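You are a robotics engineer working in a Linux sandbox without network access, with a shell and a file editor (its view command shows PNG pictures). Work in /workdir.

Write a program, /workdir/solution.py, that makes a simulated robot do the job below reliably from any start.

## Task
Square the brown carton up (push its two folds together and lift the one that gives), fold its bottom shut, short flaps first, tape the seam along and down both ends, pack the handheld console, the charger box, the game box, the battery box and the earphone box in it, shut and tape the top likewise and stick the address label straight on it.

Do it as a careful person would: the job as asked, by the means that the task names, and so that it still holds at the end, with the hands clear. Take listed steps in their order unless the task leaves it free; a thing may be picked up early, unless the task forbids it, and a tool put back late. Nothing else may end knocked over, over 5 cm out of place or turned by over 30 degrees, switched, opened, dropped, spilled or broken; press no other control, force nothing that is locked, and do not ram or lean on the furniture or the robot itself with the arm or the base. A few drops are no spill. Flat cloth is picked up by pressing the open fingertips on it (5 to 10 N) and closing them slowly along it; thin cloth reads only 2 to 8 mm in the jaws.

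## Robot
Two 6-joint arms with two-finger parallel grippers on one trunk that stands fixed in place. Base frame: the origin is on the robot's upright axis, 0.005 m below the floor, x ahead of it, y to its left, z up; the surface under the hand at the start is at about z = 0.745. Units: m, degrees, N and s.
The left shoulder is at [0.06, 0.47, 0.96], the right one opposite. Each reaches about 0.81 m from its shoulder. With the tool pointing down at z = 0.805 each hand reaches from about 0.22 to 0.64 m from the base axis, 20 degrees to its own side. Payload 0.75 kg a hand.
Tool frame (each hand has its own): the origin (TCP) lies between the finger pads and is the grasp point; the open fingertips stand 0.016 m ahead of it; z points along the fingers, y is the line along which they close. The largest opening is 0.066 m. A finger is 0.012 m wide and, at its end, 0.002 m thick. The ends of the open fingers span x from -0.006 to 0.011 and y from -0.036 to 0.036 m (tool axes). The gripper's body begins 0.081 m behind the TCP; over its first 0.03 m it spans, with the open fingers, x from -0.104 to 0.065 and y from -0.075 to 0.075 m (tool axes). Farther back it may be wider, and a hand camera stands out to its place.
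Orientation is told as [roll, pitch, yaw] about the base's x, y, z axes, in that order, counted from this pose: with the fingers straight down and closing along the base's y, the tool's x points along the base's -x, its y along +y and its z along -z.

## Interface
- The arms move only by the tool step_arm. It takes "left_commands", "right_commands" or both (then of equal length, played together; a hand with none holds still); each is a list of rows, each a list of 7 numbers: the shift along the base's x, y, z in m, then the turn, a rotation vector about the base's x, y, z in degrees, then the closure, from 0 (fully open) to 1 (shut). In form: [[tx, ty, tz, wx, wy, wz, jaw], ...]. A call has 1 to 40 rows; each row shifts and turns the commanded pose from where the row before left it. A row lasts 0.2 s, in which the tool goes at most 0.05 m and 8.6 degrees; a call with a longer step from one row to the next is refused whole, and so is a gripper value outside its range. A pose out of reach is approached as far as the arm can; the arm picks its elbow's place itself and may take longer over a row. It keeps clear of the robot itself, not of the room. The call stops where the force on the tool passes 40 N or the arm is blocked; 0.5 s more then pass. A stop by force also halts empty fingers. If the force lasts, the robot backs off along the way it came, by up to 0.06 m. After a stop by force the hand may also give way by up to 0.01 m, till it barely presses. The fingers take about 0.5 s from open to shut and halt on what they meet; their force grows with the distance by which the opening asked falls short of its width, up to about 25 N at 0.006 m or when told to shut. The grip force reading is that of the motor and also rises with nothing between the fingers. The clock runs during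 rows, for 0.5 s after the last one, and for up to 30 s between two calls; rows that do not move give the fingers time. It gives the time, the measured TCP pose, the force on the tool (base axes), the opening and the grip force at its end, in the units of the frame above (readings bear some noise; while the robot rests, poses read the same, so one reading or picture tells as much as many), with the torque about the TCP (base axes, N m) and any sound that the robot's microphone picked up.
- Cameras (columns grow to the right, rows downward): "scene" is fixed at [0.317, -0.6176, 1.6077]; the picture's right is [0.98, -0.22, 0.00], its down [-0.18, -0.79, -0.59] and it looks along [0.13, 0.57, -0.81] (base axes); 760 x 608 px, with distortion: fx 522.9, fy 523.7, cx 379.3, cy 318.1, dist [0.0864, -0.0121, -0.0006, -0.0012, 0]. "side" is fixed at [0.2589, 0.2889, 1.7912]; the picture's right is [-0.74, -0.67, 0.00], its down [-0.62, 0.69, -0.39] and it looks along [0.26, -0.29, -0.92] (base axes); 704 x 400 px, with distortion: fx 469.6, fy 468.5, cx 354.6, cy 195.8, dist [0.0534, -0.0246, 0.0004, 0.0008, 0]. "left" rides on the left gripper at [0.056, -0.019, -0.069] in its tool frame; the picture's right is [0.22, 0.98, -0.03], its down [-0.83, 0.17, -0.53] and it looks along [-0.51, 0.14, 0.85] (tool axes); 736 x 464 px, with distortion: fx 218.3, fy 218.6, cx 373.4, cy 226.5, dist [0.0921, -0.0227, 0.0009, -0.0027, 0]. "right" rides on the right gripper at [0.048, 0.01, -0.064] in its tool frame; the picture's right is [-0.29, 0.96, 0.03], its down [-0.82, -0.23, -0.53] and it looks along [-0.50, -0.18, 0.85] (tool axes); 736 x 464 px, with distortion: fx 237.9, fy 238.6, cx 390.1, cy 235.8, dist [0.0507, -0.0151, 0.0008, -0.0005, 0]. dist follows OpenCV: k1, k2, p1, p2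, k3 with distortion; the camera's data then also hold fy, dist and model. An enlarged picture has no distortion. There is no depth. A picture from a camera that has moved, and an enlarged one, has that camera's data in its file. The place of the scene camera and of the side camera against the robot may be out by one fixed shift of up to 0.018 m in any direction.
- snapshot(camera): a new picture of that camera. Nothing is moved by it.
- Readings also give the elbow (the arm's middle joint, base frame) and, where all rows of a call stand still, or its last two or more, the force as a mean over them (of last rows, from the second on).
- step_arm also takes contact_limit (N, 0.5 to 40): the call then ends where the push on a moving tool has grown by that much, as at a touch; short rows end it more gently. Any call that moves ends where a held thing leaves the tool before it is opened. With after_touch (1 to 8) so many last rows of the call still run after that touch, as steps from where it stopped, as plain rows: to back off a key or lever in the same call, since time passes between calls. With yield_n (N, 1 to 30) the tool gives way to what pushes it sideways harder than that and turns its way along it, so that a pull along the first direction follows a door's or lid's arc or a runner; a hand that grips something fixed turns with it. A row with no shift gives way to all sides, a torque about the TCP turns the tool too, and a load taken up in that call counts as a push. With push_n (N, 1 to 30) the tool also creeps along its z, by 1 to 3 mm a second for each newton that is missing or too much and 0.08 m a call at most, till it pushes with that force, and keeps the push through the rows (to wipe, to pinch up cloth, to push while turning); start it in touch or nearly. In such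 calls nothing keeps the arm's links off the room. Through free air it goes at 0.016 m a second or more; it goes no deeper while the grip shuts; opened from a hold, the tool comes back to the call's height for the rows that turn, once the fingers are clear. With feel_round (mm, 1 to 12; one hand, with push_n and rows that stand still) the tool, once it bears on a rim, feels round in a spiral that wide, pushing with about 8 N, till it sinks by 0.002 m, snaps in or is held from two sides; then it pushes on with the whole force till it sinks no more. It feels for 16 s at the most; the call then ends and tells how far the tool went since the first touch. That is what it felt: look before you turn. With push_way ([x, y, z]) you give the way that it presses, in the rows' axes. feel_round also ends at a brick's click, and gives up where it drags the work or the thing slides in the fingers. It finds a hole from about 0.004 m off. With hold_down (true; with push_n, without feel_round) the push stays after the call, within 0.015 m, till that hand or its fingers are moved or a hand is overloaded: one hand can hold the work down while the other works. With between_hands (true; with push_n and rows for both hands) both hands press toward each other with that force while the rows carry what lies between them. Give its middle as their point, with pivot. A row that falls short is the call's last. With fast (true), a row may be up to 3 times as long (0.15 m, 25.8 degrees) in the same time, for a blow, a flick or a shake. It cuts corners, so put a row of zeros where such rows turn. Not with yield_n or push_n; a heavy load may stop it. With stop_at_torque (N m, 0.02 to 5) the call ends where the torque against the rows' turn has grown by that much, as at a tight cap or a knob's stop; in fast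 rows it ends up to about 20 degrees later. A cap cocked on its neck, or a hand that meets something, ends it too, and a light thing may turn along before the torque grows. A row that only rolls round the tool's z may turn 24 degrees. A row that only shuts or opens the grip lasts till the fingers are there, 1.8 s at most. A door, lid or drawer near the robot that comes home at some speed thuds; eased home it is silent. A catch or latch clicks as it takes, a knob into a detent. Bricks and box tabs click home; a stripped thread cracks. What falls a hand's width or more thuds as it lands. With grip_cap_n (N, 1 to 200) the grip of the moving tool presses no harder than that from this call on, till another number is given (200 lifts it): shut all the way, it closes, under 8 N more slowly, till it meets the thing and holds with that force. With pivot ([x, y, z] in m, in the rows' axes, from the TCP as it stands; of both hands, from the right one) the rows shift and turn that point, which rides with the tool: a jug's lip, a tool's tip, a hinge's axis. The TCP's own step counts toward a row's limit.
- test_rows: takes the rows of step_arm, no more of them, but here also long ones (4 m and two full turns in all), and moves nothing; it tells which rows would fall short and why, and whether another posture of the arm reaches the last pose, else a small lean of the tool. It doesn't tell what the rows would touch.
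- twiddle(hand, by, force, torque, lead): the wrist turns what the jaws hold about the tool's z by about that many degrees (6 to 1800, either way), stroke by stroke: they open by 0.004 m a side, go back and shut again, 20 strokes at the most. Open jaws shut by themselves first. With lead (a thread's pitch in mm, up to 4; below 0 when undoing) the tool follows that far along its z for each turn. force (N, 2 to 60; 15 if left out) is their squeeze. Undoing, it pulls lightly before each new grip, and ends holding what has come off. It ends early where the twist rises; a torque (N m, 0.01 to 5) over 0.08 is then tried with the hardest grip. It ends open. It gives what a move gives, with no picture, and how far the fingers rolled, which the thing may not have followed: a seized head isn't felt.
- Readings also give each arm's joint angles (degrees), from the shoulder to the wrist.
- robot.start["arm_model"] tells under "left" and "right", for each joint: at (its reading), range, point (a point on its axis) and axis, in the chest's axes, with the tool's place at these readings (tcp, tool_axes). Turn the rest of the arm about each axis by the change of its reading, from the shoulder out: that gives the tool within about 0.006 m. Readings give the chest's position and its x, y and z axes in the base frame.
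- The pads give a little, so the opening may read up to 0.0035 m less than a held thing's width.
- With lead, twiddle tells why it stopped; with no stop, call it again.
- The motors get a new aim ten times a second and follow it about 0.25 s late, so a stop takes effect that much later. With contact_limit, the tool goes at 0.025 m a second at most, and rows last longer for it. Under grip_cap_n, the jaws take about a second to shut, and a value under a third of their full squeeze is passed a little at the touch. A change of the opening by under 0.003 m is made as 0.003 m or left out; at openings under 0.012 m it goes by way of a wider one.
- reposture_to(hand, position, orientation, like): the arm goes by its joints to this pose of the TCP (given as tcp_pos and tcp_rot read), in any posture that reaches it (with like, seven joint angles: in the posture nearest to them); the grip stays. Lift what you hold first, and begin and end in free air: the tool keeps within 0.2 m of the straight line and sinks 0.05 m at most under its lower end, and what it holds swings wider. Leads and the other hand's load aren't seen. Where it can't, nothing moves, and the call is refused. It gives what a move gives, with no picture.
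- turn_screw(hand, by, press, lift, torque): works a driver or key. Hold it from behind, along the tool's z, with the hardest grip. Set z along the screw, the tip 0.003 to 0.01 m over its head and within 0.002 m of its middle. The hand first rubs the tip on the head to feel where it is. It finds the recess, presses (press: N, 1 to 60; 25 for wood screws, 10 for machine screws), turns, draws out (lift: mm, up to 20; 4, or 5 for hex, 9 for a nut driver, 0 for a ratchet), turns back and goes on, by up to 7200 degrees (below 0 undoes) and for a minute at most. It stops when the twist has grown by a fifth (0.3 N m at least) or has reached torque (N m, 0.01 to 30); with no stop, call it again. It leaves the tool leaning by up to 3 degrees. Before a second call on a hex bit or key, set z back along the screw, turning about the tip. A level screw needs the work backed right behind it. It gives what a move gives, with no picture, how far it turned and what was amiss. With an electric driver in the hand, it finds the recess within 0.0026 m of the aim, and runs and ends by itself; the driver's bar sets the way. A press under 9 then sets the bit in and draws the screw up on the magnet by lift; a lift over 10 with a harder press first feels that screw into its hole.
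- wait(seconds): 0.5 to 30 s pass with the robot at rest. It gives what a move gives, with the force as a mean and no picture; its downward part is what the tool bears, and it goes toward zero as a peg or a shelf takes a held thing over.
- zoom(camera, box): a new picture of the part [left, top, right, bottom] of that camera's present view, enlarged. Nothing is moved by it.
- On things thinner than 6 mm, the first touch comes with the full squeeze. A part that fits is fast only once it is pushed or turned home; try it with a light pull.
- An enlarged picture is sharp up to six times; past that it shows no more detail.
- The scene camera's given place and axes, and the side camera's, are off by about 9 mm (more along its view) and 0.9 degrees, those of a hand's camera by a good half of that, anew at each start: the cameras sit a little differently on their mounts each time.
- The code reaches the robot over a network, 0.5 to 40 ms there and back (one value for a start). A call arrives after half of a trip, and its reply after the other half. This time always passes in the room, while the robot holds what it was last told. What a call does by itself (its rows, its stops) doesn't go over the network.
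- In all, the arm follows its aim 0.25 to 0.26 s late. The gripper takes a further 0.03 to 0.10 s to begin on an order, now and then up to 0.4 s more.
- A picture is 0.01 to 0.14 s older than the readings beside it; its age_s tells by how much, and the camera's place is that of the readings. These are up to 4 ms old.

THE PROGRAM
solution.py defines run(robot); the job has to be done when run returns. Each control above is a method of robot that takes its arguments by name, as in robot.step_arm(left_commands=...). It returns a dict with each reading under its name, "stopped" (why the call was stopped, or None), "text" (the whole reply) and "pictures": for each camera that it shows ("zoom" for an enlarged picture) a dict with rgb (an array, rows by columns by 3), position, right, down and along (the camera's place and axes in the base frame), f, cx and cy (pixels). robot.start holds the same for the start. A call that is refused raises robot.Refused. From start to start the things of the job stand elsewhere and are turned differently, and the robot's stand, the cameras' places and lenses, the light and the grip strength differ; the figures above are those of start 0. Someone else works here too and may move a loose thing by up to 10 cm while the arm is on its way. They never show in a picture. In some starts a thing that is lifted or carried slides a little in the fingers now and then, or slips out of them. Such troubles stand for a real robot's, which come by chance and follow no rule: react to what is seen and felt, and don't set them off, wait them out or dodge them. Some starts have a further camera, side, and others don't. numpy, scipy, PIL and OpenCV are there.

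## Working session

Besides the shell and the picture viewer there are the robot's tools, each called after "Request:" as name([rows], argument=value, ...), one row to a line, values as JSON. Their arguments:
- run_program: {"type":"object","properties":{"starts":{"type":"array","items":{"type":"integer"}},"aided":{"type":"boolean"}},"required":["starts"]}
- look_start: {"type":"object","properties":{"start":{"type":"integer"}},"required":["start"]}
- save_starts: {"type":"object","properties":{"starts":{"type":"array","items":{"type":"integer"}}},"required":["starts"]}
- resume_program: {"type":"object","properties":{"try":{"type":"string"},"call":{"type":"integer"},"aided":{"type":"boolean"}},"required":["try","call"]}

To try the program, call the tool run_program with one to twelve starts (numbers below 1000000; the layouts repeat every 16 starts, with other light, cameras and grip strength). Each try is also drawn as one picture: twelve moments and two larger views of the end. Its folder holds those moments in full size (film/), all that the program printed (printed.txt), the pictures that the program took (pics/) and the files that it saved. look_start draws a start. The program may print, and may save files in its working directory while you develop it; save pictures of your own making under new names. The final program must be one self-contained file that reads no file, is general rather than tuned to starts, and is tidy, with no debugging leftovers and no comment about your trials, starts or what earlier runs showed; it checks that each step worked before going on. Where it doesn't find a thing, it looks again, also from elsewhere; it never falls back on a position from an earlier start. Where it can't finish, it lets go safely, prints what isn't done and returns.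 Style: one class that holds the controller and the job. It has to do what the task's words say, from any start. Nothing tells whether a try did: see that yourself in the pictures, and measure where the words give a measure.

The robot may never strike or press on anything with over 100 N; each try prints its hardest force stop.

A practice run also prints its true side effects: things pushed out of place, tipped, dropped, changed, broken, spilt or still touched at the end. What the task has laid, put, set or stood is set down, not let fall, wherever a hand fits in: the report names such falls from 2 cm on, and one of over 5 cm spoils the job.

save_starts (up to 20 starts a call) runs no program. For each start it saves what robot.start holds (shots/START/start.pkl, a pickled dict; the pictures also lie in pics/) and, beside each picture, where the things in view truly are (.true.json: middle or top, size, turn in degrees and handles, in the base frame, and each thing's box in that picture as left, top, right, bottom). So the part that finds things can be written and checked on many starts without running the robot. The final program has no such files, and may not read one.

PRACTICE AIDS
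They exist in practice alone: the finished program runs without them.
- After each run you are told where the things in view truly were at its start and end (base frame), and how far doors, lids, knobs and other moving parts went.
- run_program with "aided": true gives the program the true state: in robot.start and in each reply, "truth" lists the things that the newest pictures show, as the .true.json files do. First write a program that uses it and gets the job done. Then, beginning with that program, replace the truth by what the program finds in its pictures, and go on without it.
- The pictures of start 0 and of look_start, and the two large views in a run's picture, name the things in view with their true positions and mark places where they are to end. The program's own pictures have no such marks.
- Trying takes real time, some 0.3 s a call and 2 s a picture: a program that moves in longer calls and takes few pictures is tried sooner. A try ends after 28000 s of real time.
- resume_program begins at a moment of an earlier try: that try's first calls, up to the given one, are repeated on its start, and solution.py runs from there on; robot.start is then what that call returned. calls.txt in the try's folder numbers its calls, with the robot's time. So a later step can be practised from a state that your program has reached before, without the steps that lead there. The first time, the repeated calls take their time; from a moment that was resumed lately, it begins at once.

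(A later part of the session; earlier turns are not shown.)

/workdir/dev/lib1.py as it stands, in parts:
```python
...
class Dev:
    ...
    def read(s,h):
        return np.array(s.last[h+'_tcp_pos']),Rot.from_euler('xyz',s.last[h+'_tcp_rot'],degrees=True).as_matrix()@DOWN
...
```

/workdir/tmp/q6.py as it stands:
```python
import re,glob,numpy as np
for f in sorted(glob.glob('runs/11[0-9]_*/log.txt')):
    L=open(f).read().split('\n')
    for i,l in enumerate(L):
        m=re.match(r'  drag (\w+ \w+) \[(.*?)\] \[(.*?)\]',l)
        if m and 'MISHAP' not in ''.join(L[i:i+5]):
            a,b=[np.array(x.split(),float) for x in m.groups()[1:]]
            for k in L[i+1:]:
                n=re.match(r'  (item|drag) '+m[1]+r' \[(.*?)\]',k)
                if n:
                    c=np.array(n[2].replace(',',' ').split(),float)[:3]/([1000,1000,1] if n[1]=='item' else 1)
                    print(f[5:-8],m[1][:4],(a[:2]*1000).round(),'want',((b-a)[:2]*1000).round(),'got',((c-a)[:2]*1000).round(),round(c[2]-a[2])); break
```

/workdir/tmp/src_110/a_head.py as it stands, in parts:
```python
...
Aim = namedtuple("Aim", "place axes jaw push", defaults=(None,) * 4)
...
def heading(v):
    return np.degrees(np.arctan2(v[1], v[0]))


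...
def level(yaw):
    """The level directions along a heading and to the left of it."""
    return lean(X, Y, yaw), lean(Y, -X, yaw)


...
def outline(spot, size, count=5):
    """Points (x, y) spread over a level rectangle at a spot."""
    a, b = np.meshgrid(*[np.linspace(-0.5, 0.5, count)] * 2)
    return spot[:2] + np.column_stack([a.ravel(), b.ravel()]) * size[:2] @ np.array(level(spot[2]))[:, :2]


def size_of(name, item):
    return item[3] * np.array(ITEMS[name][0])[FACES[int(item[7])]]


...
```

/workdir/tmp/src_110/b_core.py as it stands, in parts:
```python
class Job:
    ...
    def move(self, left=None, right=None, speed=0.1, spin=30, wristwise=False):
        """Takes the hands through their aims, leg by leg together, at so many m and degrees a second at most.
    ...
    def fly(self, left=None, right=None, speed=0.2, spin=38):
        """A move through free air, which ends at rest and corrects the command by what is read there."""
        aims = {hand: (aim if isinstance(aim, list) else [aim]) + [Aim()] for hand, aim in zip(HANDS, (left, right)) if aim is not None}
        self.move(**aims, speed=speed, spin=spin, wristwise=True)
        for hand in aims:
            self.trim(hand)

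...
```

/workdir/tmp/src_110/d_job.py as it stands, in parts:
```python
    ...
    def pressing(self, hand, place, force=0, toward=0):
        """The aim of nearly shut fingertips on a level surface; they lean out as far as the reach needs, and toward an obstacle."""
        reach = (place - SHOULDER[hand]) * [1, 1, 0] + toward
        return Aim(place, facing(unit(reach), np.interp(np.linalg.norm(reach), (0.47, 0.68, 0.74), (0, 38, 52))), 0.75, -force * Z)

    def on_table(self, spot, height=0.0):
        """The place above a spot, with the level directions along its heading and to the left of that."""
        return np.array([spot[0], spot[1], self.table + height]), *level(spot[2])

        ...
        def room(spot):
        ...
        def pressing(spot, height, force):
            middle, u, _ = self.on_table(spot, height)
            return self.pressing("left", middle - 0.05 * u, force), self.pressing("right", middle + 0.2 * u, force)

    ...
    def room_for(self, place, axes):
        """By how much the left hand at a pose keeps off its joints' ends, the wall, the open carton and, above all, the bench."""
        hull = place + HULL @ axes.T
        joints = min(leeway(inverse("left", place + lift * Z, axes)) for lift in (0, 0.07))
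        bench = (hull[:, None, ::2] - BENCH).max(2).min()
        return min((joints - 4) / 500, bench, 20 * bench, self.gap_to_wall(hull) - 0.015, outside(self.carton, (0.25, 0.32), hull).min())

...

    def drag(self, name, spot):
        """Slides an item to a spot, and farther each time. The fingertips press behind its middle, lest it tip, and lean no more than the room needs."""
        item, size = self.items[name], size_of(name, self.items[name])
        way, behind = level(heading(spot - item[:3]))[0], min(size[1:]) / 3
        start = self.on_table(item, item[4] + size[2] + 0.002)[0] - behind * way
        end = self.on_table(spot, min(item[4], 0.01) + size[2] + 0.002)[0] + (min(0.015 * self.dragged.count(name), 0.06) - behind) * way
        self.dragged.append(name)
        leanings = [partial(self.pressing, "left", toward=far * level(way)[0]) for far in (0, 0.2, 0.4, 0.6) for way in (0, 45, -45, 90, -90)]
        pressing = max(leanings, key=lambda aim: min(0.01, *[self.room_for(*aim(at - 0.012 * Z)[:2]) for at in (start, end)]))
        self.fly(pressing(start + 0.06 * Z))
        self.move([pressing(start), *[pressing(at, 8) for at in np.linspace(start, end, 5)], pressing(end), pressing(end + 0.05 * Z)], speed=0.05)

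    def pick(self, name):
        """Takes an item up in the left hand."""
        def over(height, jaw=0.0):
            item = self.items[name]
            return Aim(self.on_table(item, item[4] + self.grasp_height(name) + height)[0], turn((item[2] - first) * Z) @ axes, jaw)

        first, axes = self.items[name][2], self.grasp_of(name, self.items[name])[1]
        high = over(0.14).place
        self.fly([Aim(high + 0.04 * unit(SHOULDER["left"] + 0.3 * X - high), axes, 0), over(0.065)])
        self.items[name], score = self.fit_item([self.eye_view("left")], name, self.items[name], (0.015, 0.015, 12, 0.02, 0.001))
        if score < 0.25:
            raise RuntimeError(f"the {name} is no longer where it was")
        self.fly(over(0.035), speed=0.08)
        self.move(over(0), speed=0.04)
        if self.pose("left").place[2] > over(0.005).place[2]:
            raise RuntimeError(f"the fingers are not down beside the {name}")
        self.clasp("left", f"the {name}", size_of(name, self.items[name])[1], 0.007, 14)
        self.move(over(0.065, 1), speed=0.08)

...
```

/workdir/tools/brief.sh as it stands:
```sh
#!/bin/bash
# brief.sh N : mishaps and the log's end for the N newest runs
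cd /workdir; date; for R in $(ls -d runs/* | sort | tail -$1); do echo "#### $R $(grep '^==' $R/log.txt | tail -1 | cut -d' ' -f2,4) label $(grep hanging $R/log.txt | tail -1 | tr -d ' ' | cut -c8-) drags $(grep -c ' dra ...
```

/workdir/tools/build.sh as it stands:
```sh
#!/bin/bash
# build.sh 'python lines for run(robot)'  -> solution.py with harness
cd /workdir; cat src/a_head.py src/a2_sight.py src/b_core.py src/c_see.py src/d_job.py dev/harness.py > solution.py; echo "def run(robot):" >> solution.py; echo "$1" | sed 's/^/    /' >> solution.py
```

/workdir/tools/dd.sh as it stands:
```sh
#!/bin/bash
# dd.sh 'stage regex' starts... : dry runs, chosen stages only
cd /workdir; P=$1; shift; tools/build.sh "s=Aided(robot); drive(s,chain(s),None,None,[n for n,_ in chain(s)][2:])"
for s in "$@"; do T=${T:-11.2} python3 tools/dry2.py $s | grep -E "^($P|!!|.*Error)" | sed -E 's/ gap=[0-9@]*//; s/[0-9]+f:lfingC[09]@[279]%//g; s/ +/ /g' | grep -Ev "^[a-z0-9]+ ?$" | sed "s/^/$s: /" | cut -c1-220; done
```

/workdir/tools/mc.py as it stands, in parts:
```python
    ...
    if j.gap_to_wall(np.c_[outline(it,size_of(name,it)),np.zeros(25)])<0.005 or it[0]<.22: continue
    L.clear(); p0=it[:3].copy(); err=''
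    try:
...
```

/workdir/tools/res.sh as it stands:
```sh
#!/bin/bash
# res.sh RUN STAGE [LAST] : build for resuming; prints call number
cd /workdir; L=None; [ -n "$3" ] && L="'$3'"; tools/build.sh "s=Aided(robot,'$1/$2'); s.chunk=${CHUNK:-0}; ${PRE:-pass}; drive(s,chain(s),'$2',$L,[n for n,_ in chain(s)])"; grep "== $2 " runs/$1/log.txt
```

```bash
cd /workdir && python3 - <<'E'
import re
s=open('src/d_job.py').read()
a=s.index('    def drag(self'); b=s.index('    def pick(self')
s=s[:a]+'''    def drag(self, name, spot):
        """Slides an item to a spot, and farther each time, with fingertips that lean no more than the room needs.

        They press on it behind its middle, lest it tip; every other time they go down behind it, if there is room."""
        item, size, count = self.items[name], size_of(name, self.items[name]), self.dragged.count(name)
        way = level(heading(spot - item[:3]))[0]
        track = np.linspace(self.on_table(item, item[4])[0], self.on_table(spot, min(item[4], 0.01))[0] + 0.015 * min(count, 4) * way, 5) + size[2] * Z
        strokes = [(track - min(size[1:]) / 3 * way + 0.002 * Z, 8)]
        if count % 2:
            strokes.insert(0, (track - (np.ptp(outline(item, size) @ way[:2]) / 2 + 0.015) * way - 0.011 * Z, 0))
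        leanings = [far * level(yaw)[0] for far in (0, 0.2, 0.4, 0.6) for yaw in (0, 45, -45, 90, -90)]
        aims = max(([self.pressing("left", at, force, toward) for at in places] for places, force in strokes for toward in leanings),
                   key=lambda aims: min(0.01, *[self.room_for(aim.place + 0.0015 * aim.push, aim.axes) for aim in aims[::4]]))
        first, last = (aim._replace(push=0) for aim in aims[::4])
        self.dragged.append(name)
        self.fly(first._replace(place=first.place + 0.06 * Z))
        self.move([first, *aims, last, Aim(last.place + 0.05 * Z)], speed=0.05)

'''+s[b:]
open('src/d_job.py','w').write(s)
E
tools/dd.sh nothing; sed -i "s/L.clear(); p0=/j.dragged=[name]*int(os.environ.get('N',0)); L.clear(); p0=/" tools/mc.py; python3 tools/mc.py 150 3 | tail -6; N=1 python3 tools/mc.py 150 3 | tail -9; tools/res.sh 110_start112 pack pack
```

```text
13 hand [0.805 0.356 3.643] wall 0.316 0 the left hand cannot get to [0.62 0.42 0.82] move {}
[0, 1, 2, 3, 4, 5, 6, 7, 8, 9, 10, 11, 12, 13, 14, 15] 1 144 [109  35]
13 hand [0.805 0.356 3.643] wall 0.316 0 the left hand cannot get to [0.61 0.43 0.82] move {}
[0, 1, 2, 3, 4, 5, 6, 7, 8, 9, 10, 11, 12, 13, 14, 15] 1 144 [109  35]
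== pack call 260 t 458 cpu 37
```

```bash
cd /workdir && PRE="s.dragged=list(ITEMS)" tools/res.sh 110_start112 pack pack
```

```text
== pack call 260 t 458 cpu 37
```

Request:
resume_program(try="110_start112", call=260, aided=true)

```text
start 112: the program ran to its end; ended at 700 s after 180 calls; force stops 0; side effects: none; picture: runs/111_start112/film.png
truly, at the start (base frame, m): brown carton middle [0.402, 0.072, 0.747], turned -82.0 degrees; handheld console middle [0.537, 0.358, 0.763], turned -112.0 degrees; brown carton inside top [0.358, 0.066, 0.824], turned -82.0 degrees; charger box middle [0.614, 0.282, 0.771], turned 17.0 degrees; game box middle [0.645, 0.416, 0.763], turned -106.0 degrees; battery box middle [0.71, 0.264, 0.764], turned -159.0 degrees; earphone box middle [0.721, 0.377, 0.767], turned 164.0 degrees; address label middle [0.314, -0.424, 0.828], turned -101.0 degrees; brown carton back bottom flap middle [0.334, -0.088, 0.756], turned to 0.0 degrees (shut 90.0, open 0.0); brown carton back wall middle [0.422, -0.076, 0.756], turned to 178.0 degrees (shut 90.0, open 0.0); brown carton right bottom flap middle [0.343, -0.122, 0.75], turned to -0.0 degrees (shut 90.0, open 0.0); brown carton front bottom flap middle [0.314, 0.06, 0.747], turned to 0.0 degrees (shut 90.0, open 0.0); brown carton left bottom flap middle [0.313, 0.096, 0.754], turned to 0.0 degrees (shut 90.0, open 0.0); brown carton back top flap middle [0.51, -0.064, 0.756], turned to 0.0 degrees (shut 90.0, open 0.0); brown carton left wall middle [0.397, 0.107, 0.754], turned to 2.0 degrees (shut 90.0, open 0.0); brown carton right top flap middle [0.511, -0.099, 0.75], turned to -0.0 degrees (shut 90.0, open 0.0)
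truly, at the end (base frame, m): brown carton middle [0.508, 0.046, 0.798], turned -94.0 degrees; handheld console middle [0.435, 0.12, 0.762], turned 177.0 degrees; brown carton inside top [0.432, 0.051, 0.753], turned -94.0 degrees; charger box middle [0.398, 0.051, 0.766], turned -5.0 degrees; game box middle [0.445, -0.021, 0.762], turned -7.0 degrees; battery box middle [0.471, 0.049, 0.759], turned 175.0 degrees; earphone box middle [0.47, 0.05, 0.783], turned 175.0 degrees; address label middle [0.313, -0.425, 0.828], turned -101.0 degrees; brown carton right top flap middle [0.424, -0.062, 0.883], turned to -0.0 degrees (shut 90.0, open 0.0); brown carton back top flap middle [0.321, 0.056, 0.866], turned to -62.3 degrees (shut 90.0, open 0.0); brown carton right wall middle [0.423, -0.062, 0.798], turned to 89.0 degrees (shut 90.0, open 0.0); brown carton back wall middle [0.355, 0.054, 0.798], turned to 91.0 degrees (shut 90.0, open 0.0); brown carton front top flap middle [0.542, 0.043, 0.866], turned to -62.7 degrees (shut 90.0, open 0.0); brown carton left top flap middle [0.439, 0.161, 0.883], turned to 0.0 degrees (shut 90.0, open 0.0); brown carton right bottom flap middle [0.426, -0.024, 0.751], turned to 89.9 degrees (shut 90.0, open 0.0); red tape gun middle [0.436, -0.328, 0.782], turned -11.0 degrees
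truly, parts that move: brown carton back bottom flap turns from 90 (shut) to 0 (open) degrees: 0 at the start, -2.5 to 90.3 on the way, 90.2 at the end; brown carton back wall turns from 90 (shut) to 0 (open) degrees: 178 at the start, 45 to 178 on the way, 91 at the end; brown carton right bottom flap turns from 90 (shut) to 0 (open) degrees: -0 at the start, -0 to 140.6 on the way, 89.9 at the end; brown carton front bottom flap turns from 90 (shut) to 0 (open) degrees: 0 at the start, 0 to 90.3 on the way, 90.2 at the end; brown carton left bottom flap turns from 90 (shut) to 0 (open) degrees: 0 at the start, 0 to 141.2 on the way, 89.9 at the end; brown carton back top flap turns from 90 (shut) to 0 (open) degrees: 0 at the start, -105.6 to 1.6 on the way, -62.3 at the end; brown carton left wall turns from 90 (shut) to 0 (open) degrees: 2 at the start, 2 to 90.2 on the way, 89 at the end; brown carton right top flap turns from 90 (shut) to 0 (open) degrees: -0 at the start, -0 to -0 on the way, -0 at the end
```

```bash
cd /workdir && tools/brief.sh 1 | cut -c1-220; python3 tmp/q6.py | grep ^111; grep -E "^  (items |inside)" $(ls -d runs/111*)/log.txt | cut -c1-110
```

```text
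#### runs/111_start112 end 440 label  drags 4 tapes 0
111_start112 batt [707. 266.] want [-92.  77.] got [-57.  45.] 5
111_start112 batt [650. 311.] want [-38.  14.] got [-46.  15.] -4
111_start112 earp [721. 379.] want [-94.  34.] got [-73.  23.] 0
111_start112 earp [648. 402.] want [-20.  35.] got [-24.  37.] 1
  items cha[-3, 0, 0, -2] gam[-2, 1, -1, -3] bat[-2, 2, 0, -2] ear[-2, 1, -1, -3] [0.3, 0.44, 0.5, 0.43, 0.55]
  inside han[-69, 1, 18]/0
  items gam[-2, 1, 0, -2] bat[-1, 2, 0, -2] ear[-1, 1, 0, -4] [0.4, 0.5, 0.44, 0.56] #42
  inside cha[1, -32, 22]/0
  items bat[-3, 2, 0, -1] ear[-1, 1, -1, -4] [0.32, 0.42, 0.56] #48
  inside gam[72, 19, 18]/0
  items bat[-1, 1, 0, -3] ear[-1, 1, 0, -4] [0.44, 0.55] #53
  inside
  items bat[-3, 1, 1, -2] ear[-2, 1, 0, -3] [0.37, 0.19, 0.17, 0.37, 0.56] #58
  inside
  items ear[0, 2, 0, -5] [0.32, 0.55] #64
  inside bat[0, 40, 15]/0
  items ear[-1, 1, 1, -3] [0.57] #69
  inside
  items ear[-2, 1, 0, -3] [0.58] #74
  inside
  items [0.29] #80
  inside ear[-2, 40, 39]/0
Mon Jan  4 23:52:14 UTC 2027
```

```bash
cd /workdir && cat tools/final.sh && tools/final.sh; wc solution.py; grep -nE "open\(|pickle|json|truth|import " solution.py | head -30
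```

```text
#!/bin/bash
cd /workdir; cat src/a_head.py src/a2_sight.py src/b_core.py src/c_see.py src/d_job.py > solution.py; printf '\n\ndef run(robot):\n    Job(robot).run()\n' >> solution.py; python3 -m py_compile solution.py && wc -l solution.py
1487 solution.py
 1487 11247 89036 solution.py
6:from collections import namedtuple
7:from contextlib import suppress
8:from functools import partial
10:import cv2
11:import numpy as np
12:from scipy import sparse
13:from scipy.optimize import least_squares
14:from scipy.sparse.csgraph import connected_components
15:from scipy.spatial.transform import Rotation
```

Request:
run_program(starts=[5008,5009,5010,5011,5012,5013])

```text
start 5008: the program ran to its end; ended at 999 s after 572 calls; force stops 0; side effects: none; picture: runs/112_start5008/film.png
truly, at the start (base frame, m): brown carton middle [0.402, 0.073, 0.747], turned -82.0 degrees; handheld console middle [0.537, 0.358, 0.763], turned -112.0 degrees; brown carton inside top [0.358, 0.066, 0.824], turned -82.0 degrees; charger box middle [0.614, 0.282, 0.771], turned 17.0 degrees; game box middle [0.645, 0.417, 0.763], turned -106.0 degrees; battery box middle [0.71, 0.265, 0.764], turned -159.0 degrees; earphone box middle [0.721, 0.377, 0.767], turned 164.0 degrees; address label middle [0.314, -0.424, 0.828], turned -101.0 degrees; brown carton back bottom flap middle [0.334, -0.088, 0.756], turned to 0.0 degrees (shut 90.0, open 0.0); brown carton back wall middle [0.422, -0.076, 0.756], turned to 178.0 degrees (shut 90.0, open 0.0); brown carton front bottom flap middle [0.314, 0.06, 0.747], turned to 0.0 degrees (shut 90.0, open 0.0); brown carton left bottom flap middle [0.313, 0.096, 0.754], turned to 0.0 degrees (shut 90.0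, open 0.0); brown carton left wall middle [0.397, 0.107, 0.754], turned to 2.0 degrees (shut 90.0, open 0.0); brown carton back top flap middle [0.51, -0.064, 0.756], turned to 0.0 degrees (shut 90.0, open 0.0); brown carton front top flap middle [0.49, 0.085, 0.747], turned to 0.0 degrees (shut 90.0, open 0.0); brown carton left top flap middle [0.481, 0.119, 0.754], turned to 0.0 degrees (shut 90.0, open 0.0)
truly, at the end (base frame, m): brown carton middle [0.514, 0.039, 0.798], turned -67.0 degrees; handheld console middle [0.419, 0.072, 0.762], turned -157.0 degrees; brown carton inside top [0.443, 0.009, 0.753], turned -67.0 degrees; charger box middle [0.414, -0.002, 0.766], turned 22.0 degrees; game box middle [0.491, -0.048, 0.762], turned 22.0 degrees; battery box middle [0.476, 0.023, 0.759], turned -158.0 degrees; earphone box middle [0.474, 0.023, 0.783], turned -158.0 degrees; address label middle [0.418, -0.003, 0.85], turned -159.0 degrees; brown carton left top flap middle [0.415, 0.077, 0.844], turned to 90.0 degrees (shut 90.0, open 0.0); brown carton left wall middle [0.4, 0.112, 0.798], turned to 89.5 degrees (shut 90.0, open 0.0); brown carton back top flap middle [0.408, -0.006, 0.848], turned to 90.3 degrees (shut 90.0, open 0.0); brown carton front top flap middle [0.479, 0.024, 0.848], turned to 90.2 degrees (shut 90.0, open 0.0); brown carton left bottom flap middle [0.415, 0.077, 0.751], turned to 89.7 degrees (shut 90.0, open 0.0); brown carton back wall middle [0.373, -0.021, 0.798], turned to 90.5 degrees (shut 90.0, open 0.0); brown carton right top flap middle [0.471, -0.059, 0.844], turned to 90.0 degrees (shut 90.0, open 0.0); label feeder middle [0.338, -0.43, 0.791], turned -101.0 degrees
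truly, parts that move: brown carton back bottom flap turns from 90 (shut) to 0 (open) degrees: 0 at the start, -2.6 to 90.3 on the way, 90 at the end; brown carton back wall turns from 90 (shut) to 0 (open) degrees: 178 at the start, 45 to 178 on the way, 90.5 at the end; brown carton front bottom flap turns from 90 (shut) to 0 (open) degrees: 0 at the start, 0 to 90.3 on the way, 90 at the end; brown carton left bottom flap turns from 90 (shut) to 0 (open) degrees: 0 at the start, 0 to 141.2 on the way, 89.7 at the end; brown carton left wall turns from 90 (shut) to 0 (open) degrees: 2 at the start, 2 to 89.6 on the way, 89.5 at the end; brown carton back top flap turns from 90 (shut) to 0 (open) degrees: 0 at the start, -105.6 to 90.3 on the way, 90.3 at the end; brown carton front top flap turns from 90 (shut) to 0 (open) degrees: 0 at the start, -105.8 to 90.3 on the way, 90.2 at the end; brown carton left top flap turns from 90 (shut) to 0 (open) degrees: 0 at the start, 0 to 141.5 on the way, 90 at the end
The carton is packed, taped and labelled.

start 5009: the program ran to its end; ended at 988 s after 571 calls; force stops 0; side effects: none; picture: runs/112_start5009/film.png
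truly, at the start (base frame, m): handheld console middle [0.456, 0.378, 0.753], turned 21.0 degrees; brown carton inside top [0.456, 0.078, 0.813], turned -115.0 degrees; charger box middle [0.499, 0.296, 0.76], turned 163.0 degrees; game box middle [0.57, 0.385, 0.752], turned 83.0 degrees; battery box middle [0.623, 0.263, 0.753], turned 15.0 degrees; earphone box middle [0.651, 0.373, 0.756], turned 165.0 degrees; address label middle [0.408, -0.401, 0.818], turned -96.0 degrees; brown carton back bottom flap middle [0.352, -0.039, 0.746], turned to 0.0 degrees (shut 90.0, open 0.0); brown carton left bottom flap middle [0.434, 0.127, 0.743], turned to 0.0 degrees (shut 90.0, open 0.0); brown carton back wall middle [0.432, -0.076, 0.746], turned to 178.0 degrees (shut 90.0, open 0.0); brown carton right wall middle [0.417, -0.108, 0.739], turned to 2.0 degrees (shut 90.0, open 0.0); brown carton front bottom flap middle [0.416, 0.097, 0.737], turned to 0.0 degrees (shut 90.0, open 0.0); black job board middle [0.568, 0.354, 0.739], turned -117.0 degrees; brown carton left wall middle [0.511, 0.091, 0.743], turned to 2.0 degrees (shut 90.0, open 0.0); brown carton back top flap middle [0.513, -0.114, 0.746], turned to 0.0 degrees (shut 90.0, open 0.0); brown carton right top flap middle [0.494, -0.144, 0.739], turned to -0.0 degrees (shut 90.0, open 0.0)
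truly, at the end (base frame, m): brown carton middle [0.518, 0.037, 0.787], turned -68.0 degrees; handheld console middle [0.423, 0.073, 0.752], turned 23.0 degrees; brown carton inside top [0.447, 0.008, 0.743], turned -68.0 degrees; charger box middle [0.417, -0.005, 0.756], turned -158.0 degrees; game box middle [0.494, -0.05, 0.751], turned -160.0 degrees; battery box middle [0.487, 0.022, 0.749], turned 22.0 degrees; earphone box middle [0.484, 0.023, 0.772], turned -158.0 degrees; address label middle [0.424, -0.001, 0.84], turned -157.0 degrees; brown carton left top flap middle [0.419, 0.076, 0.834], turned to 90.0 degrees (shut 90.0, open 0.0); brown carton left wall middle [0.405, 0.111, 0.787], turned to 89.7 degrees (shut 90.0, open 0.0); brown carton back top flap middle [0.411, -0.007, 0.838], turned to 90.3 degrees (shut 90.0, open 0.0); brown carton front top flap middle [0.482, 0.022, 0.838], turned to 90.3 degrees (shut 90.0, open 0.0); brown carton back wall middle [0.376, -0.022, 0.787], turned to 90.3 degrees (shut 90.0, open 0.0); brown carton left bottom flap middle [0.419, 0.076, 0.74], turned to 89.7 degrees (shut 90.0, open 0.0); brown carton right top flap middle [0.474, -0.061, 0.834], turned to 90.0 degrees (shut 90.0, open 0.0); brown carton back bottom flap middle [0.411, -0.007, 0.737], turned to 90.0 degrees (shut 90.0, open 0.0)
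truly, parts that move: brown carton back bottom flap turns from 90 (shut) to 0 (open) degrees: 0 at the start, -2.3 to 90.3 on the way, 90 at the end; brown carton left bottom flap turns from 90 (shut) to 0 (open) degrees: 0 at the start, 0 to 140.8 on the way, 89.7 at the end; brown carton back wall turns from 90 (shut) to 0 (open) degrees: 178 at the start, 45 to 178 on the way, 90.3 at the end; brown carton right wall turns from 90 (shut) to 0 (open) degrees: 2 at the start, 2 to 135 on the way, 89.7 at the end; brown carton front bottom flap turns from 90 (shut) to 0 (open) degrees: 0 at the start, 0 to 90.3 on the way, 90 at the end; brown carton left wall turns from 90 (shut) to 0 (open) degrees: 2 at the start, 2 to 89.8 on the way, 89.7 at the end; brown carton back top flap turns from 90 (shut) to 0 (open) degrees: 0 at the start, -102.7 to 90.3 on the way, 90.3 at the end; brown carton right top flap turns from 90 (shut) to 0 (open) degrees: -0 at the start, -0 to 140.5 on the way, 90 at the end
The carton is packed, taped and labelled.

start 5010: the program ran to its end; ended at 979 s after 563 calls; force stops 0; side effects: none; picture: runs/112_start5010/film.png
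truly, at the start (base frame, m): handheld console middle [0.648, 0.497, 0.763], turned -30.0 degrees; brown carton inside top [0.445, 0.094, 0.823], turned -103.0 degrees; charger box middle [0.567, 0.448, 0.769], turned 82.0 degrees; game box middle [0.667, 0.397, 0.761], turned -105.0 degrees; battery box middle [0.543, 0.336, 0.762], turned -75.0 degrees; earphone box middle [0.669, 0.278, 0.765], turned 10.0 degrees; address label middle [0.333, -0.416, 0.828], turned -103.0 degrees; brown carton back bottom flap middle [0.367, -0.042, 0.756], turned to 0.0 degrees (shut 90.0, open 0.0); brown carton right bottom flap middle [0.362, -0.077, 0.749], turned to -0.0 degrees (shut 90.0, open 0.0); brown carton back wall middle [0.453, -0.063, 0.756], turned to 178.0 degrees (shut 90.0, open 0.0); brown carton right wall middle [0.445, -0.097, 0.749], turned to 2.0 degrees (shut 90.0, open 0.0); brown carton left bottom flap middle [0.414, 0.137, 0.753], turned to 0.0 degrees (shut 90.0, open 0.0); brown carton front bottom flap middle [0.402, 0.104, 0.747], turned to 0.0 degrees (shut 90.0, open 0.0); brown carton back top flap middle [0.54, -0.083, 0.756], turned to 0.0 degrees (shut 90.0, open 0.0); brown carton right top flap middle [0.528, -0.116, 0.749], turned to -0.0 degrees (shut 90.0, open 0.0); brown carton left wall middle [0.496, 0.117, 0.753], turned to 2.0 degrees (shut 90.0, open 0.0)
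truly, at the end (base frame, m): brown carton middle [0.512, 0.035, 0.797], turned -68.0 degrees; handheld console middle [0.415, 0.068, 0.762], turned 22.0 degrees; brown carton inside top [0.441, 0.006, 0.753], turned -68.0 degrees; charger box middle [0.411, -0.007, 0.764], turned -157.0 degrees; game box middle [0.487, -0.052, 0.76], turned -159.0 degrees; battery box middle [0.477, 0.019, 0.758], turned 22.0 degrees; earphone box middle [0.479, 0.021, 0.779], turned 22.0 degrees; address label middle [0.419, -0.003, 0.85], turned -158.0 degrees; brown carton left top flap middle [0.414, 0.074, 0.844], turned to 90.0 degrees (shut 90.0, open 0.0); brown carton left wall middle [0.399, 0.109, 0.797], turned to 89.4 degrees (shut 90.0, open 0.0); brown carton front top flap middle [0.477, 0.021, 0.848], turned to 90.2 degrees (shut 90.0, open 0.0); brown carton back top flap middle [0.406, -0.01, 0.848], turned to 90.3 degrees (shut 90.0, open 0.0); brown carton left bottom flap middle [0.414, 0.074, 0.75], turned to 89.7 degrees (shut 90.0, open 0.0); brown carton back wall middle [0.37, -0.024, 0.797], turned to 90.6 degrees (shut 90.0, open 0.0); brown carton right top flap middle [0.469, -0.063, 0.844], turned to 90.0 degrees (shut 90.0, open 0.0); brown carton front bottom flap middle [0.477, 0.021, 0.747], turned to 90.0 degrees (shut 90.0, open 0.0)
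truly, parts that move: brown carton back bottom flap turns from 90 (shut) to 0 (open) degrees: 0 at the start, -2.2 to 90.3 on the way, 90 at the end; brown carton right bottom flap turns from 90 (shut) to 0 (open) degrees: -0 at the start, -0 to 140.7 on the way, 89.7 at the end; brown carton back wall turns from 90 (shut) to 0 (open) degrees: 178 at the start, 45 to 178 on the way, 90.6 at the end; brown carton right wall turns from 90 (shut) to 0 (open) degrees: 2 at the start, 2 to 135 on the way, 89.4 at the end; brown carton left bottom flap turns from 90 (shut) to 0 (open) degrees: 0 at the start, 0 to 141.6 on the way, 89.7 at the end; brown carton front bottom flap turns from 90 (shut) to 0 (open) degrees: 0 at the start, 0 to 90.3 on the way, 90 at the end; brown carton back top flap turns from 90 (shut) to 0 (open) degrees: 0 at the start, -104.7 to 90.3 on the way, 90.3 at the end; brown carton right top flap turns from 90 (shut) to 0 (open) degrees: -0 at the start, -0 to 141.1 on the way, 90 at the end
The carton is packed, taped and labelled.

start 5011: the program ran to its end; ended at 1011 s after 586 calls; force stops 0; side effects: none; picture: runs/112_start5011/film.png
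truly, at the start (base frame, m): brown carton middle [0.487, 0.044, 0.751], turned -101.0 degrees; handheld console middle [0.553, 0.242, 0.767], turned 154.0 degrees; brown carton inside top [0.444, 0.053, 0.827], turned -101.0 degrees; charger box middle [0.659, 0.319, 0.773], turned -67.0 degrees; game box middle [0.548, 0.349, 0.766], turned -35.0 degrees; battery box middle [0.68, 0.433, 0.767], turned 139.0 degrees; earphone box middle [0.575, 0.471, 0.769], turned -85.0 degrees; address label middle [0.291, -0.361, 0.832], turned -104.0 degrees; brown carton back bottom flap middle [0.371, -0.086, 0.76], turned to 0.0 degrees (shut 90.0, open 0.0); brown carton right bottom flap middle [0.368, -0.121, 0.753], turned to -0.0 degrees (shut 90.0, open 0.0); brown carton back wall middle [0.458, -0.103, 0.76], turned to 178.0 degrees (shut 90.0, open 0.0); brown carton front bottom flap middle [0.4, 0.061, 0.751], turned to 0.0 degrees (shut 90.0, open 0.0); brown carton left bottom flap middle [0.411, 0.095, 0.757], turned to 0.0 degrees (shut 90.0, open 0.0); red tape gun middle [0.376, -0.261, 0.786], turned -14.0 degrees; brown carton left wall middle [0.494, 0.078, 0.757], turned to 2.0 degrees (shut 90.0, open 0.0); brown carton back top flap middle [0.545, -0.12, 0.76], turned to 0.0 degrees (shut 90.0, open 0.0)
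truly, at the end (base frame, m): brown carton middle [0.504, 0.037, 0.801], turned -69.0 degrees; handheld console middle [0.407, 0.075, 0.766], turned -157.0 degrees; brown carton inside top [0.433, 0.009, 0.757], turned -69.0 degrees; charger box middle [0.405, -0.003, 0.769], turned 22.0 degrees; game box middle [0.478, -0.051, 0.765], turned 19.0 degrees; battery box middle [0.47, 0.023, 0.762], turned -159.0 degrees; earphone box middle [0.469, 0.025, 0.784], turned -69.0 degrees; address label middle [0.405, 0.001, 0.854], turned -157.0 degrees; brown carton left top flap middle [0.407, 0.077, 0.848], turned to 89.9 degrees (shut 90.0, open 0.0); brown carton left wall middle [0.392, 0.113, 0.801], turned to 89.5 degrees (shut 90.0, open 0.0); brown carton back top flap middle [0.397, -0.006, 0.852], turned to 90.3 degrees (shut 90.0, open 0.0); brown carton front top flap middle [0.469, 0.023, 0.852], turned to 90.2 degrees (shut 90.0, open 0.0); brown carton left bottom flap middle [0.407, 0.077, 0.754], turned to 89.7 degrees (shut 90.0, open 0.0); brown carton back wall middle [0.362, -0.02, 0.801], turned to 90.5 degrees (shut 90.0, open 0.0); brown carton right top flap middle [0.46, -0.06, 0.848], turned to 89.9 degrees (shut 90.0, open 0.0); label feeder middle [0.315, -0.369, 0.794], turned -103.0 degrees
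truly, parts that move: brown carton back bottom flap turns from 90 (shut) to 0 (open) degrees: 0 at the start, -2.3 to 90.3 on the way, 90 at the end; brown carton right bottom flap turns from 90 (shut) to 0 (open) degrees: -0 at the start, -0 to 140.6 on the way, 89.7 at the end; brown carton back wall turns from 90 (shut) to 0 (open) degrees: 178 at the start, 45 to 178 on the way, 90.5 at the end; brown carton front bottom flap turns from 90 (shut) to 0 (open) degrees: 0 at the start, 0 to 90.3 on the way, 90 at the end; brown carton left bottom flap turns from 90 (shut) to 0 (open) degrees: 0 at the start, 0 to 141.5 on the way, 89.7 at the end; brown carton left wall turns from 90 (shut) to 0 (open) degrees: 2 at the start, 2 to 89.5 on the way, 89.5 at the end; brown carton back top flap turns from 90 (shut) to 0 (open) degrees: 0 at the start, -104.5 to 90.3 on the way, 90.3 at the end; brown carton right top flap turns from 90 (shut) to 0 (open) degrees: -0 at the start, -0 to 141.3 on the way, 89.9 at the end
The carton is packed, taped and labelled.

start 5012: the program ran to its end; ended at 966 s after 547 calls; force stops 0; side effects: none; picture: runs/112_start5012/film.png
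truly, at the start (base frame, m): brown carton middle [0.49, 0.021, 0.75], turned -118.0 degrees; handheld console middle [0.514, 0.368, 0.766], turned 40.0 degrees; brown carton inside top [0.451, 0.042, 0.827], turned -118.0 degrees; charger box middle [0.584, 0.288, 0.772], turned -168.0 degrees; game box middle [0.631, 0.424, 0.765], turned -134.0 degrees; battery box middle [0.688, 0.3, 0.766], turned 154.0 degrees; earphone box middle [0.731, 0.359, 0.769], turned 10.0 degrees; address label middle [0.354, -0.453, 0.831], turned -106.0 degrees; brown carton back bottom flap middle [0.341, -0.069, 0.759], turned to 0.0 degrees (shut 90.0, open 0.0); brown carton right bottom flap middle [0.327, -0.101, 0.753], turned to -0.0 degrees (shut 90.0, open 0.0); brown carton back wall middle [0.419, -0.111, 0.759], turned to 178.0 degrees (shut 90.0, open 0.0); brown carton front bottom flap middle [0.412, 0.063, 0.75], turned to 0.0 degrees (shut 90.0, open 0.0); brown carton left bottom flap middle [0.432, 0.092, 0.756], turned to 0.0 degrees (shut 90.0, open 0.0); brown carton back top flap middle [0.497, -0.153, 0.759], turned to 0.0 degrees (shut 90.0, open 0.0); brown carton left wall middle [0.507, 0.052, 0.756], turned to 2.0 degrees (shut 90.0, open 0.0); brown carton front top flap middle [0.568, -0.021, 0.75], turned to 0.0 degrees (shut 90.0, open 0.0)
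truly, at the end (base frame, m): brown carton middle [0.509, 0.037, 0.801], turned -68.0 degrees; handheld console middle [0.412, 0.073, 0.765], turned 20.0 degrees; brown carton inside top [0.438, 0.008, 0.756], turned -68.0 degrees; charger box middle [0.407, -0.004, 0.768], turned -158.0 degrees; game box middle [0.48, -0.048, 0.764], turned 20.0 degrees; battery box middle [0.474, 0.023, 0.761], turned -159.0 degrees; earphone box middle [0.473, 0.024, 0.783], turned 21.0 degrees; address label middle [0.411, -0.001, 0.853], turned -159.0 degrees; brown carton left top flap middle [0.411, 0.076, 0.847], turned to 89.9 degrees (shut 90.0, open 0.0); brown carton left wall middle [0.396, 0.112, 0.801], turned to 89.5 degrees (shut 90.0, open 0.0); brown carton back top flap middle [0.402, -0.007, 0.851], turned to 90.3 degrees (shut 90.0, open 0.0); brown carton front top flap middle [0.473, 0.023, 0.851], turned to 90.2 degrees (shut 90.0, open 0.0); brown carton left bottom flap middle [0.411, 0.076, 0.754], turned to 89.7 degrees (shut 90.0, open 0.0); brown carton back wall middle [0.367, -0.021, 0.801], turned to 90.5 degrees (shut 90.0, open 0.0); brown carton right top flap middle [0.465, -0.06, 0.847], turned to 89.9 degrees (shut 90.0, open 0.0); brown carton back bottom flap middle [0.402, -0.007, 0.75], turned to 90.0 degrees (shut 90.0, open 0.0)
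truly, parts that move: brown carton back bottom flap turns from 90 (shut) to 0 (open) degrees: 0 at the start, -2.9 to 90.3 on the way, 90 at the end; brown carton right bottom flap turns from 90 (shut) to 0 (open) degrees: -0 at the start, -0 to 140.4 on the way, 89.7 at the end; brown carton back wall turns from 90 (shut) to 0 (open) degrees: 178 at the start, 45 to 178 on the way, 90.5 at the end; brown carton front bottom flap turns from 90 (shut) to 0 (open) degrees: 0 at the start, -1.5 to 90.3 on the way, 90 at the end; brown carton left bottom flap turns from 90 (shut) to 0 (open) degrees: 0 at the start, 0 to 140.9 on the way, 89.7 at the end; brown carton back top flap turns from 90 (shut) to 0 (open) degrees: 0 at the start, -106.7 to 90.3 on the way, 90.3 at the end; brown carton left wall turns from 90 (shut) to 0 (open) degrees: 2 at the start, 2 to 89.6 on the way, 89.5 at the end; brown carton front top flap turns from 90 (shut) to 0 (open) degrees: 0 at the start, -109 to 90.3 on the way, 90.2 at the end
The carton is packed, taped and labelled.

start 5013: the program ran to its end; ended at 943 s after 531 calls; force stops 0; side effects: none; picture: runs/112_start5013/film.png
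truly, at the start (base frame, m): brown carton middle [0.47, 0.054, 0.746], turned -92.0 degrees; handheld console middle [0.485, 0.475, 0.762], turned 163.0 degrees; brown carton inside top [0.425, 0.056, 0.823], turned -92.0 degrees; charger box middle [0.451, 0.376, 0.769], turned 103.0 degrees; game box middle [0.564, 0.378, 0.761], turned 110.0 degrees; battery box middle [0.482, 0.258, 0.762], turned -174.0 degrees; earphone box middle [0.586, 0.277, 0.765], turned -155.0 degrees; address label middle [0.418, -0.393, 0.828], turned -88.0 degrees; brown carton back bottom flap middle [0.377, -0.093, 0.755], turned to 0.0 degrees (shut 90.0, open 0.0); brown carton front bottom flap middle [0.381, 0.057, 0.746], turned to 0.0 degrees (shut 90.0, open 0.0); brown carton right bottom flap middle [0.379, -0.128, 0.749], turned to -0.0 degrees (shut 90.0, open 0.0); brown carton back wall middle [0.465, -0.096, 0.755], turned to 178.0 degrees (shut 90.0, open 0.0); brown carton left bottom flap middle [0.386, 0.092, 0.753], turned to 0.0 degrees (shut 90.0, open 0.0); brown carton right wall middle [0.464, -0.131, 0.749], turned to 2.0 degrees (shut 90.0, open 0.0); brown carton left wall middle [0.471, 0.089, 0.753], turned to 2.0 degrees (shut 90.0, open 0.0); brown carton back top flap middle [0.554, -0.098, 0.755], turned to 0.0 degrees (shut 90.0, open 0.0)
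truly, at the end (base frame, m): brown carton middle [0.516, 0.04, 0.797], turned -68.0 degrees; handheld console middle [0.423, 0.076, 0.762], turned -158.0 degrees; brown carton inside top [0.445, 0.011, 0.752], turned -68.0 degrees; charger box middle [0.419, -0.003, 0.764], turned -158.0 degrees; game box middle [0.49, -0.048, 0.76], turned -159.0 degrees; battery box middle [0.48, 0.024, 0.758], turned 23.0 degrees; earphone box middle [0.484, 0.026, 0.78], turned -157.0 degrees; address label middle [0.422, 0.0, 0.849], turned -158.0 degrees; brown carton left top flap middle [0.417, 0.078, 0.844], turned to 90.0 degrees (shut 90.0, open 0.0); brown carton left wall middle [0.402, 0.113, 0.797], turned to 89.4 degrees (shut 90.0, open 0.0); brown carton back top flap middle [0.41, -0.005, 0.847], turned to 90.3 degrees (shut 90.0, open 0.0); brown carton front top flap middle [0.481, 0.025, 0.847], turned to 90.2 degrees (shut 90.0, open 0.0); brown carton back wall middle [0.374, -0.02, 0.797], turned to 90.6 degrees (shut 90.0, open 0.0); brown carton left bottom flap middle [0.417, 0.078, 0.75], turned to 89.7 degrees (shut 90.0, open 0.0); brown carton right top flap middle [0.473, -0.058, 0.844], turned to 90.0 degrees (shut 90.0, open 0.0); brown carton back bottom flap middle [0.41, -0.005, 0.746], turned to 90.0 degrees (shut 90.0, open 0.0)
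truly, parts that move: brown carton back bottom flap turns from 90 (shut) to 0 (open) degrees: 0 at the start, -3 to 90.3 on the way, 90 at the end; brown carton front bottom flap turns from 90 (shut) to 0 (open) degrees: 0 at the start, -1.5 to 90.3 on the way, 90 at the end; brown carton right bottom flap turns from 90 (shut) to 0 (open) degrees: -0 at the start, -0 to 140.6 on the way, 89.7 at the end; brown carton back wall turns from 90 (shut) to 0 (open) degrees: 178 at the start, 45 to 178 on the way, 90.6 at the end; brown carton left bottom flap turns from 90 (shut) to 0 (open) degrees: 0 at the start, 0 to 141.9 on the way, 89.7 at the end; brown carton right wall turns from 90 (shut) to 0 (open) degrees: 2 at the start, 2 to 135 on the way, 89.4 at the end; brown carton left wall turns from 90 (shut) to 0 (open) degrees: 2 at the start, 2 to 89.6 on the way, 89.4 at the end; brown carton back top flap turns from 90 (shut) to 0 (open) degrees: 0 at the start, -103.4 to 90.3 on the way, 90.3 at the end
The carton is packed, taped and labelled.
```

View /workdir/runs/112_start5008/film.png

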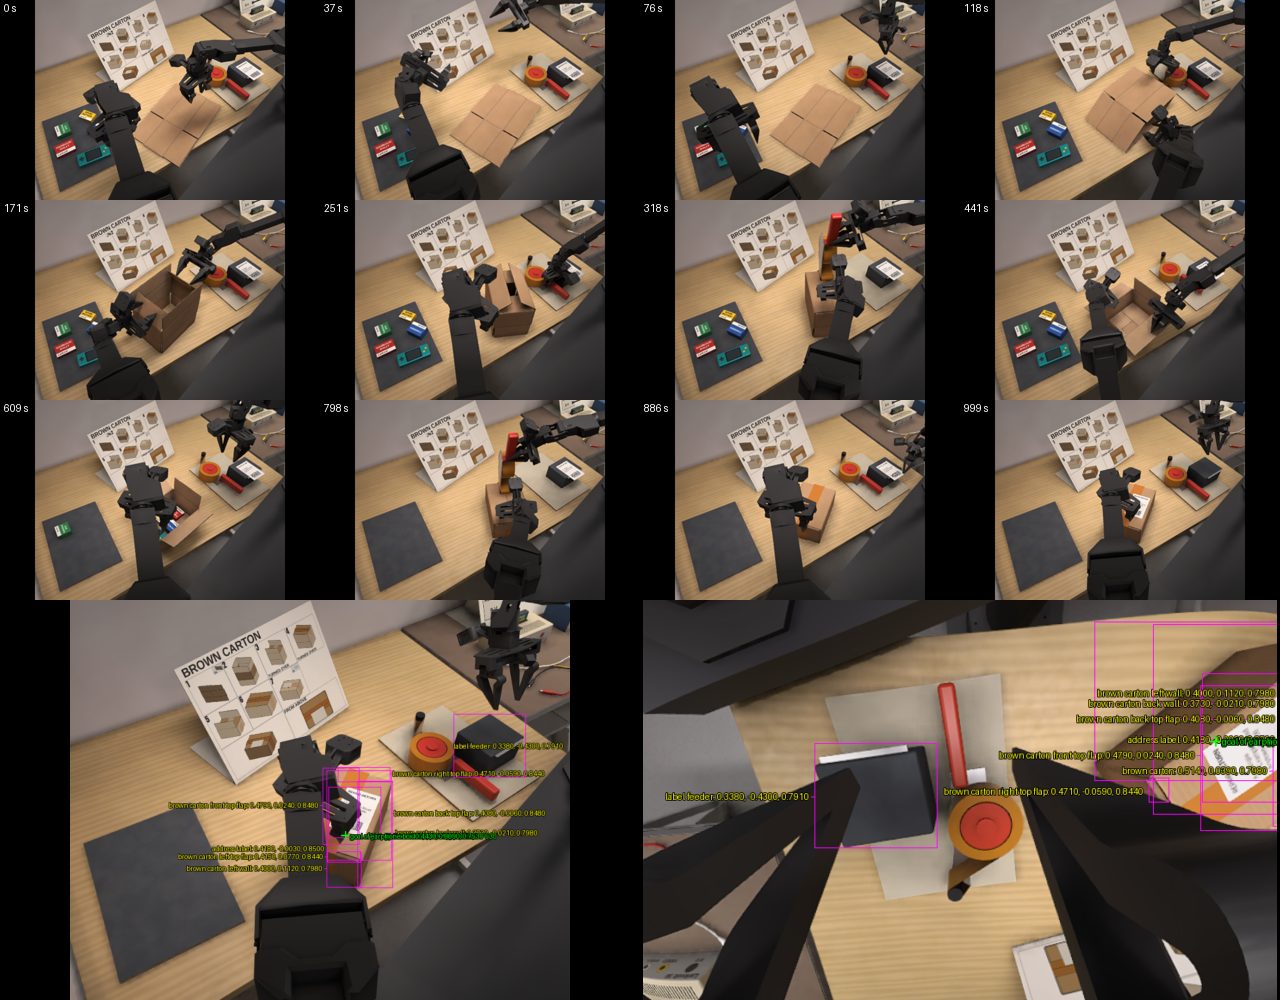

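```bash
cd /workdir && cp solution.py tmp/solution_112.py && ls runs/112_start5008 runs/112_start5008/film; ls runs/112_start5008/pics | wc -l; ls runs/112_start5008/pics | tail -20; df -h /workdir | tail -1
```

```text
runs/112_start5008:
calls.txt
film
film.png
pics
printed.txt
solution.py

runs/112_start5008/film:
00_0s.png
01_37s.png
02_76s.png
03_118s.png
04_171s.png
05_251s.png
06_318s.png
07_441s.png
08_609s.png
09_798s.png
10_886s.png
11_999s.png
504
603_zoom.json
603_zoom.png
605_right.json
605_right.png
606_zoom.json
606_zoom.png
607_zoom.json
607_zoom.png
609_right.json
609_right.png
610_zoom.json
610_zoom.png
611_zoom.json
611_zoom.png
622_right.json
622_right.png
623_zoom.json
623_zoom.png
624_zoom.json
624_zoom.png
/dev/vda        252G   15G   67G  19% /
```

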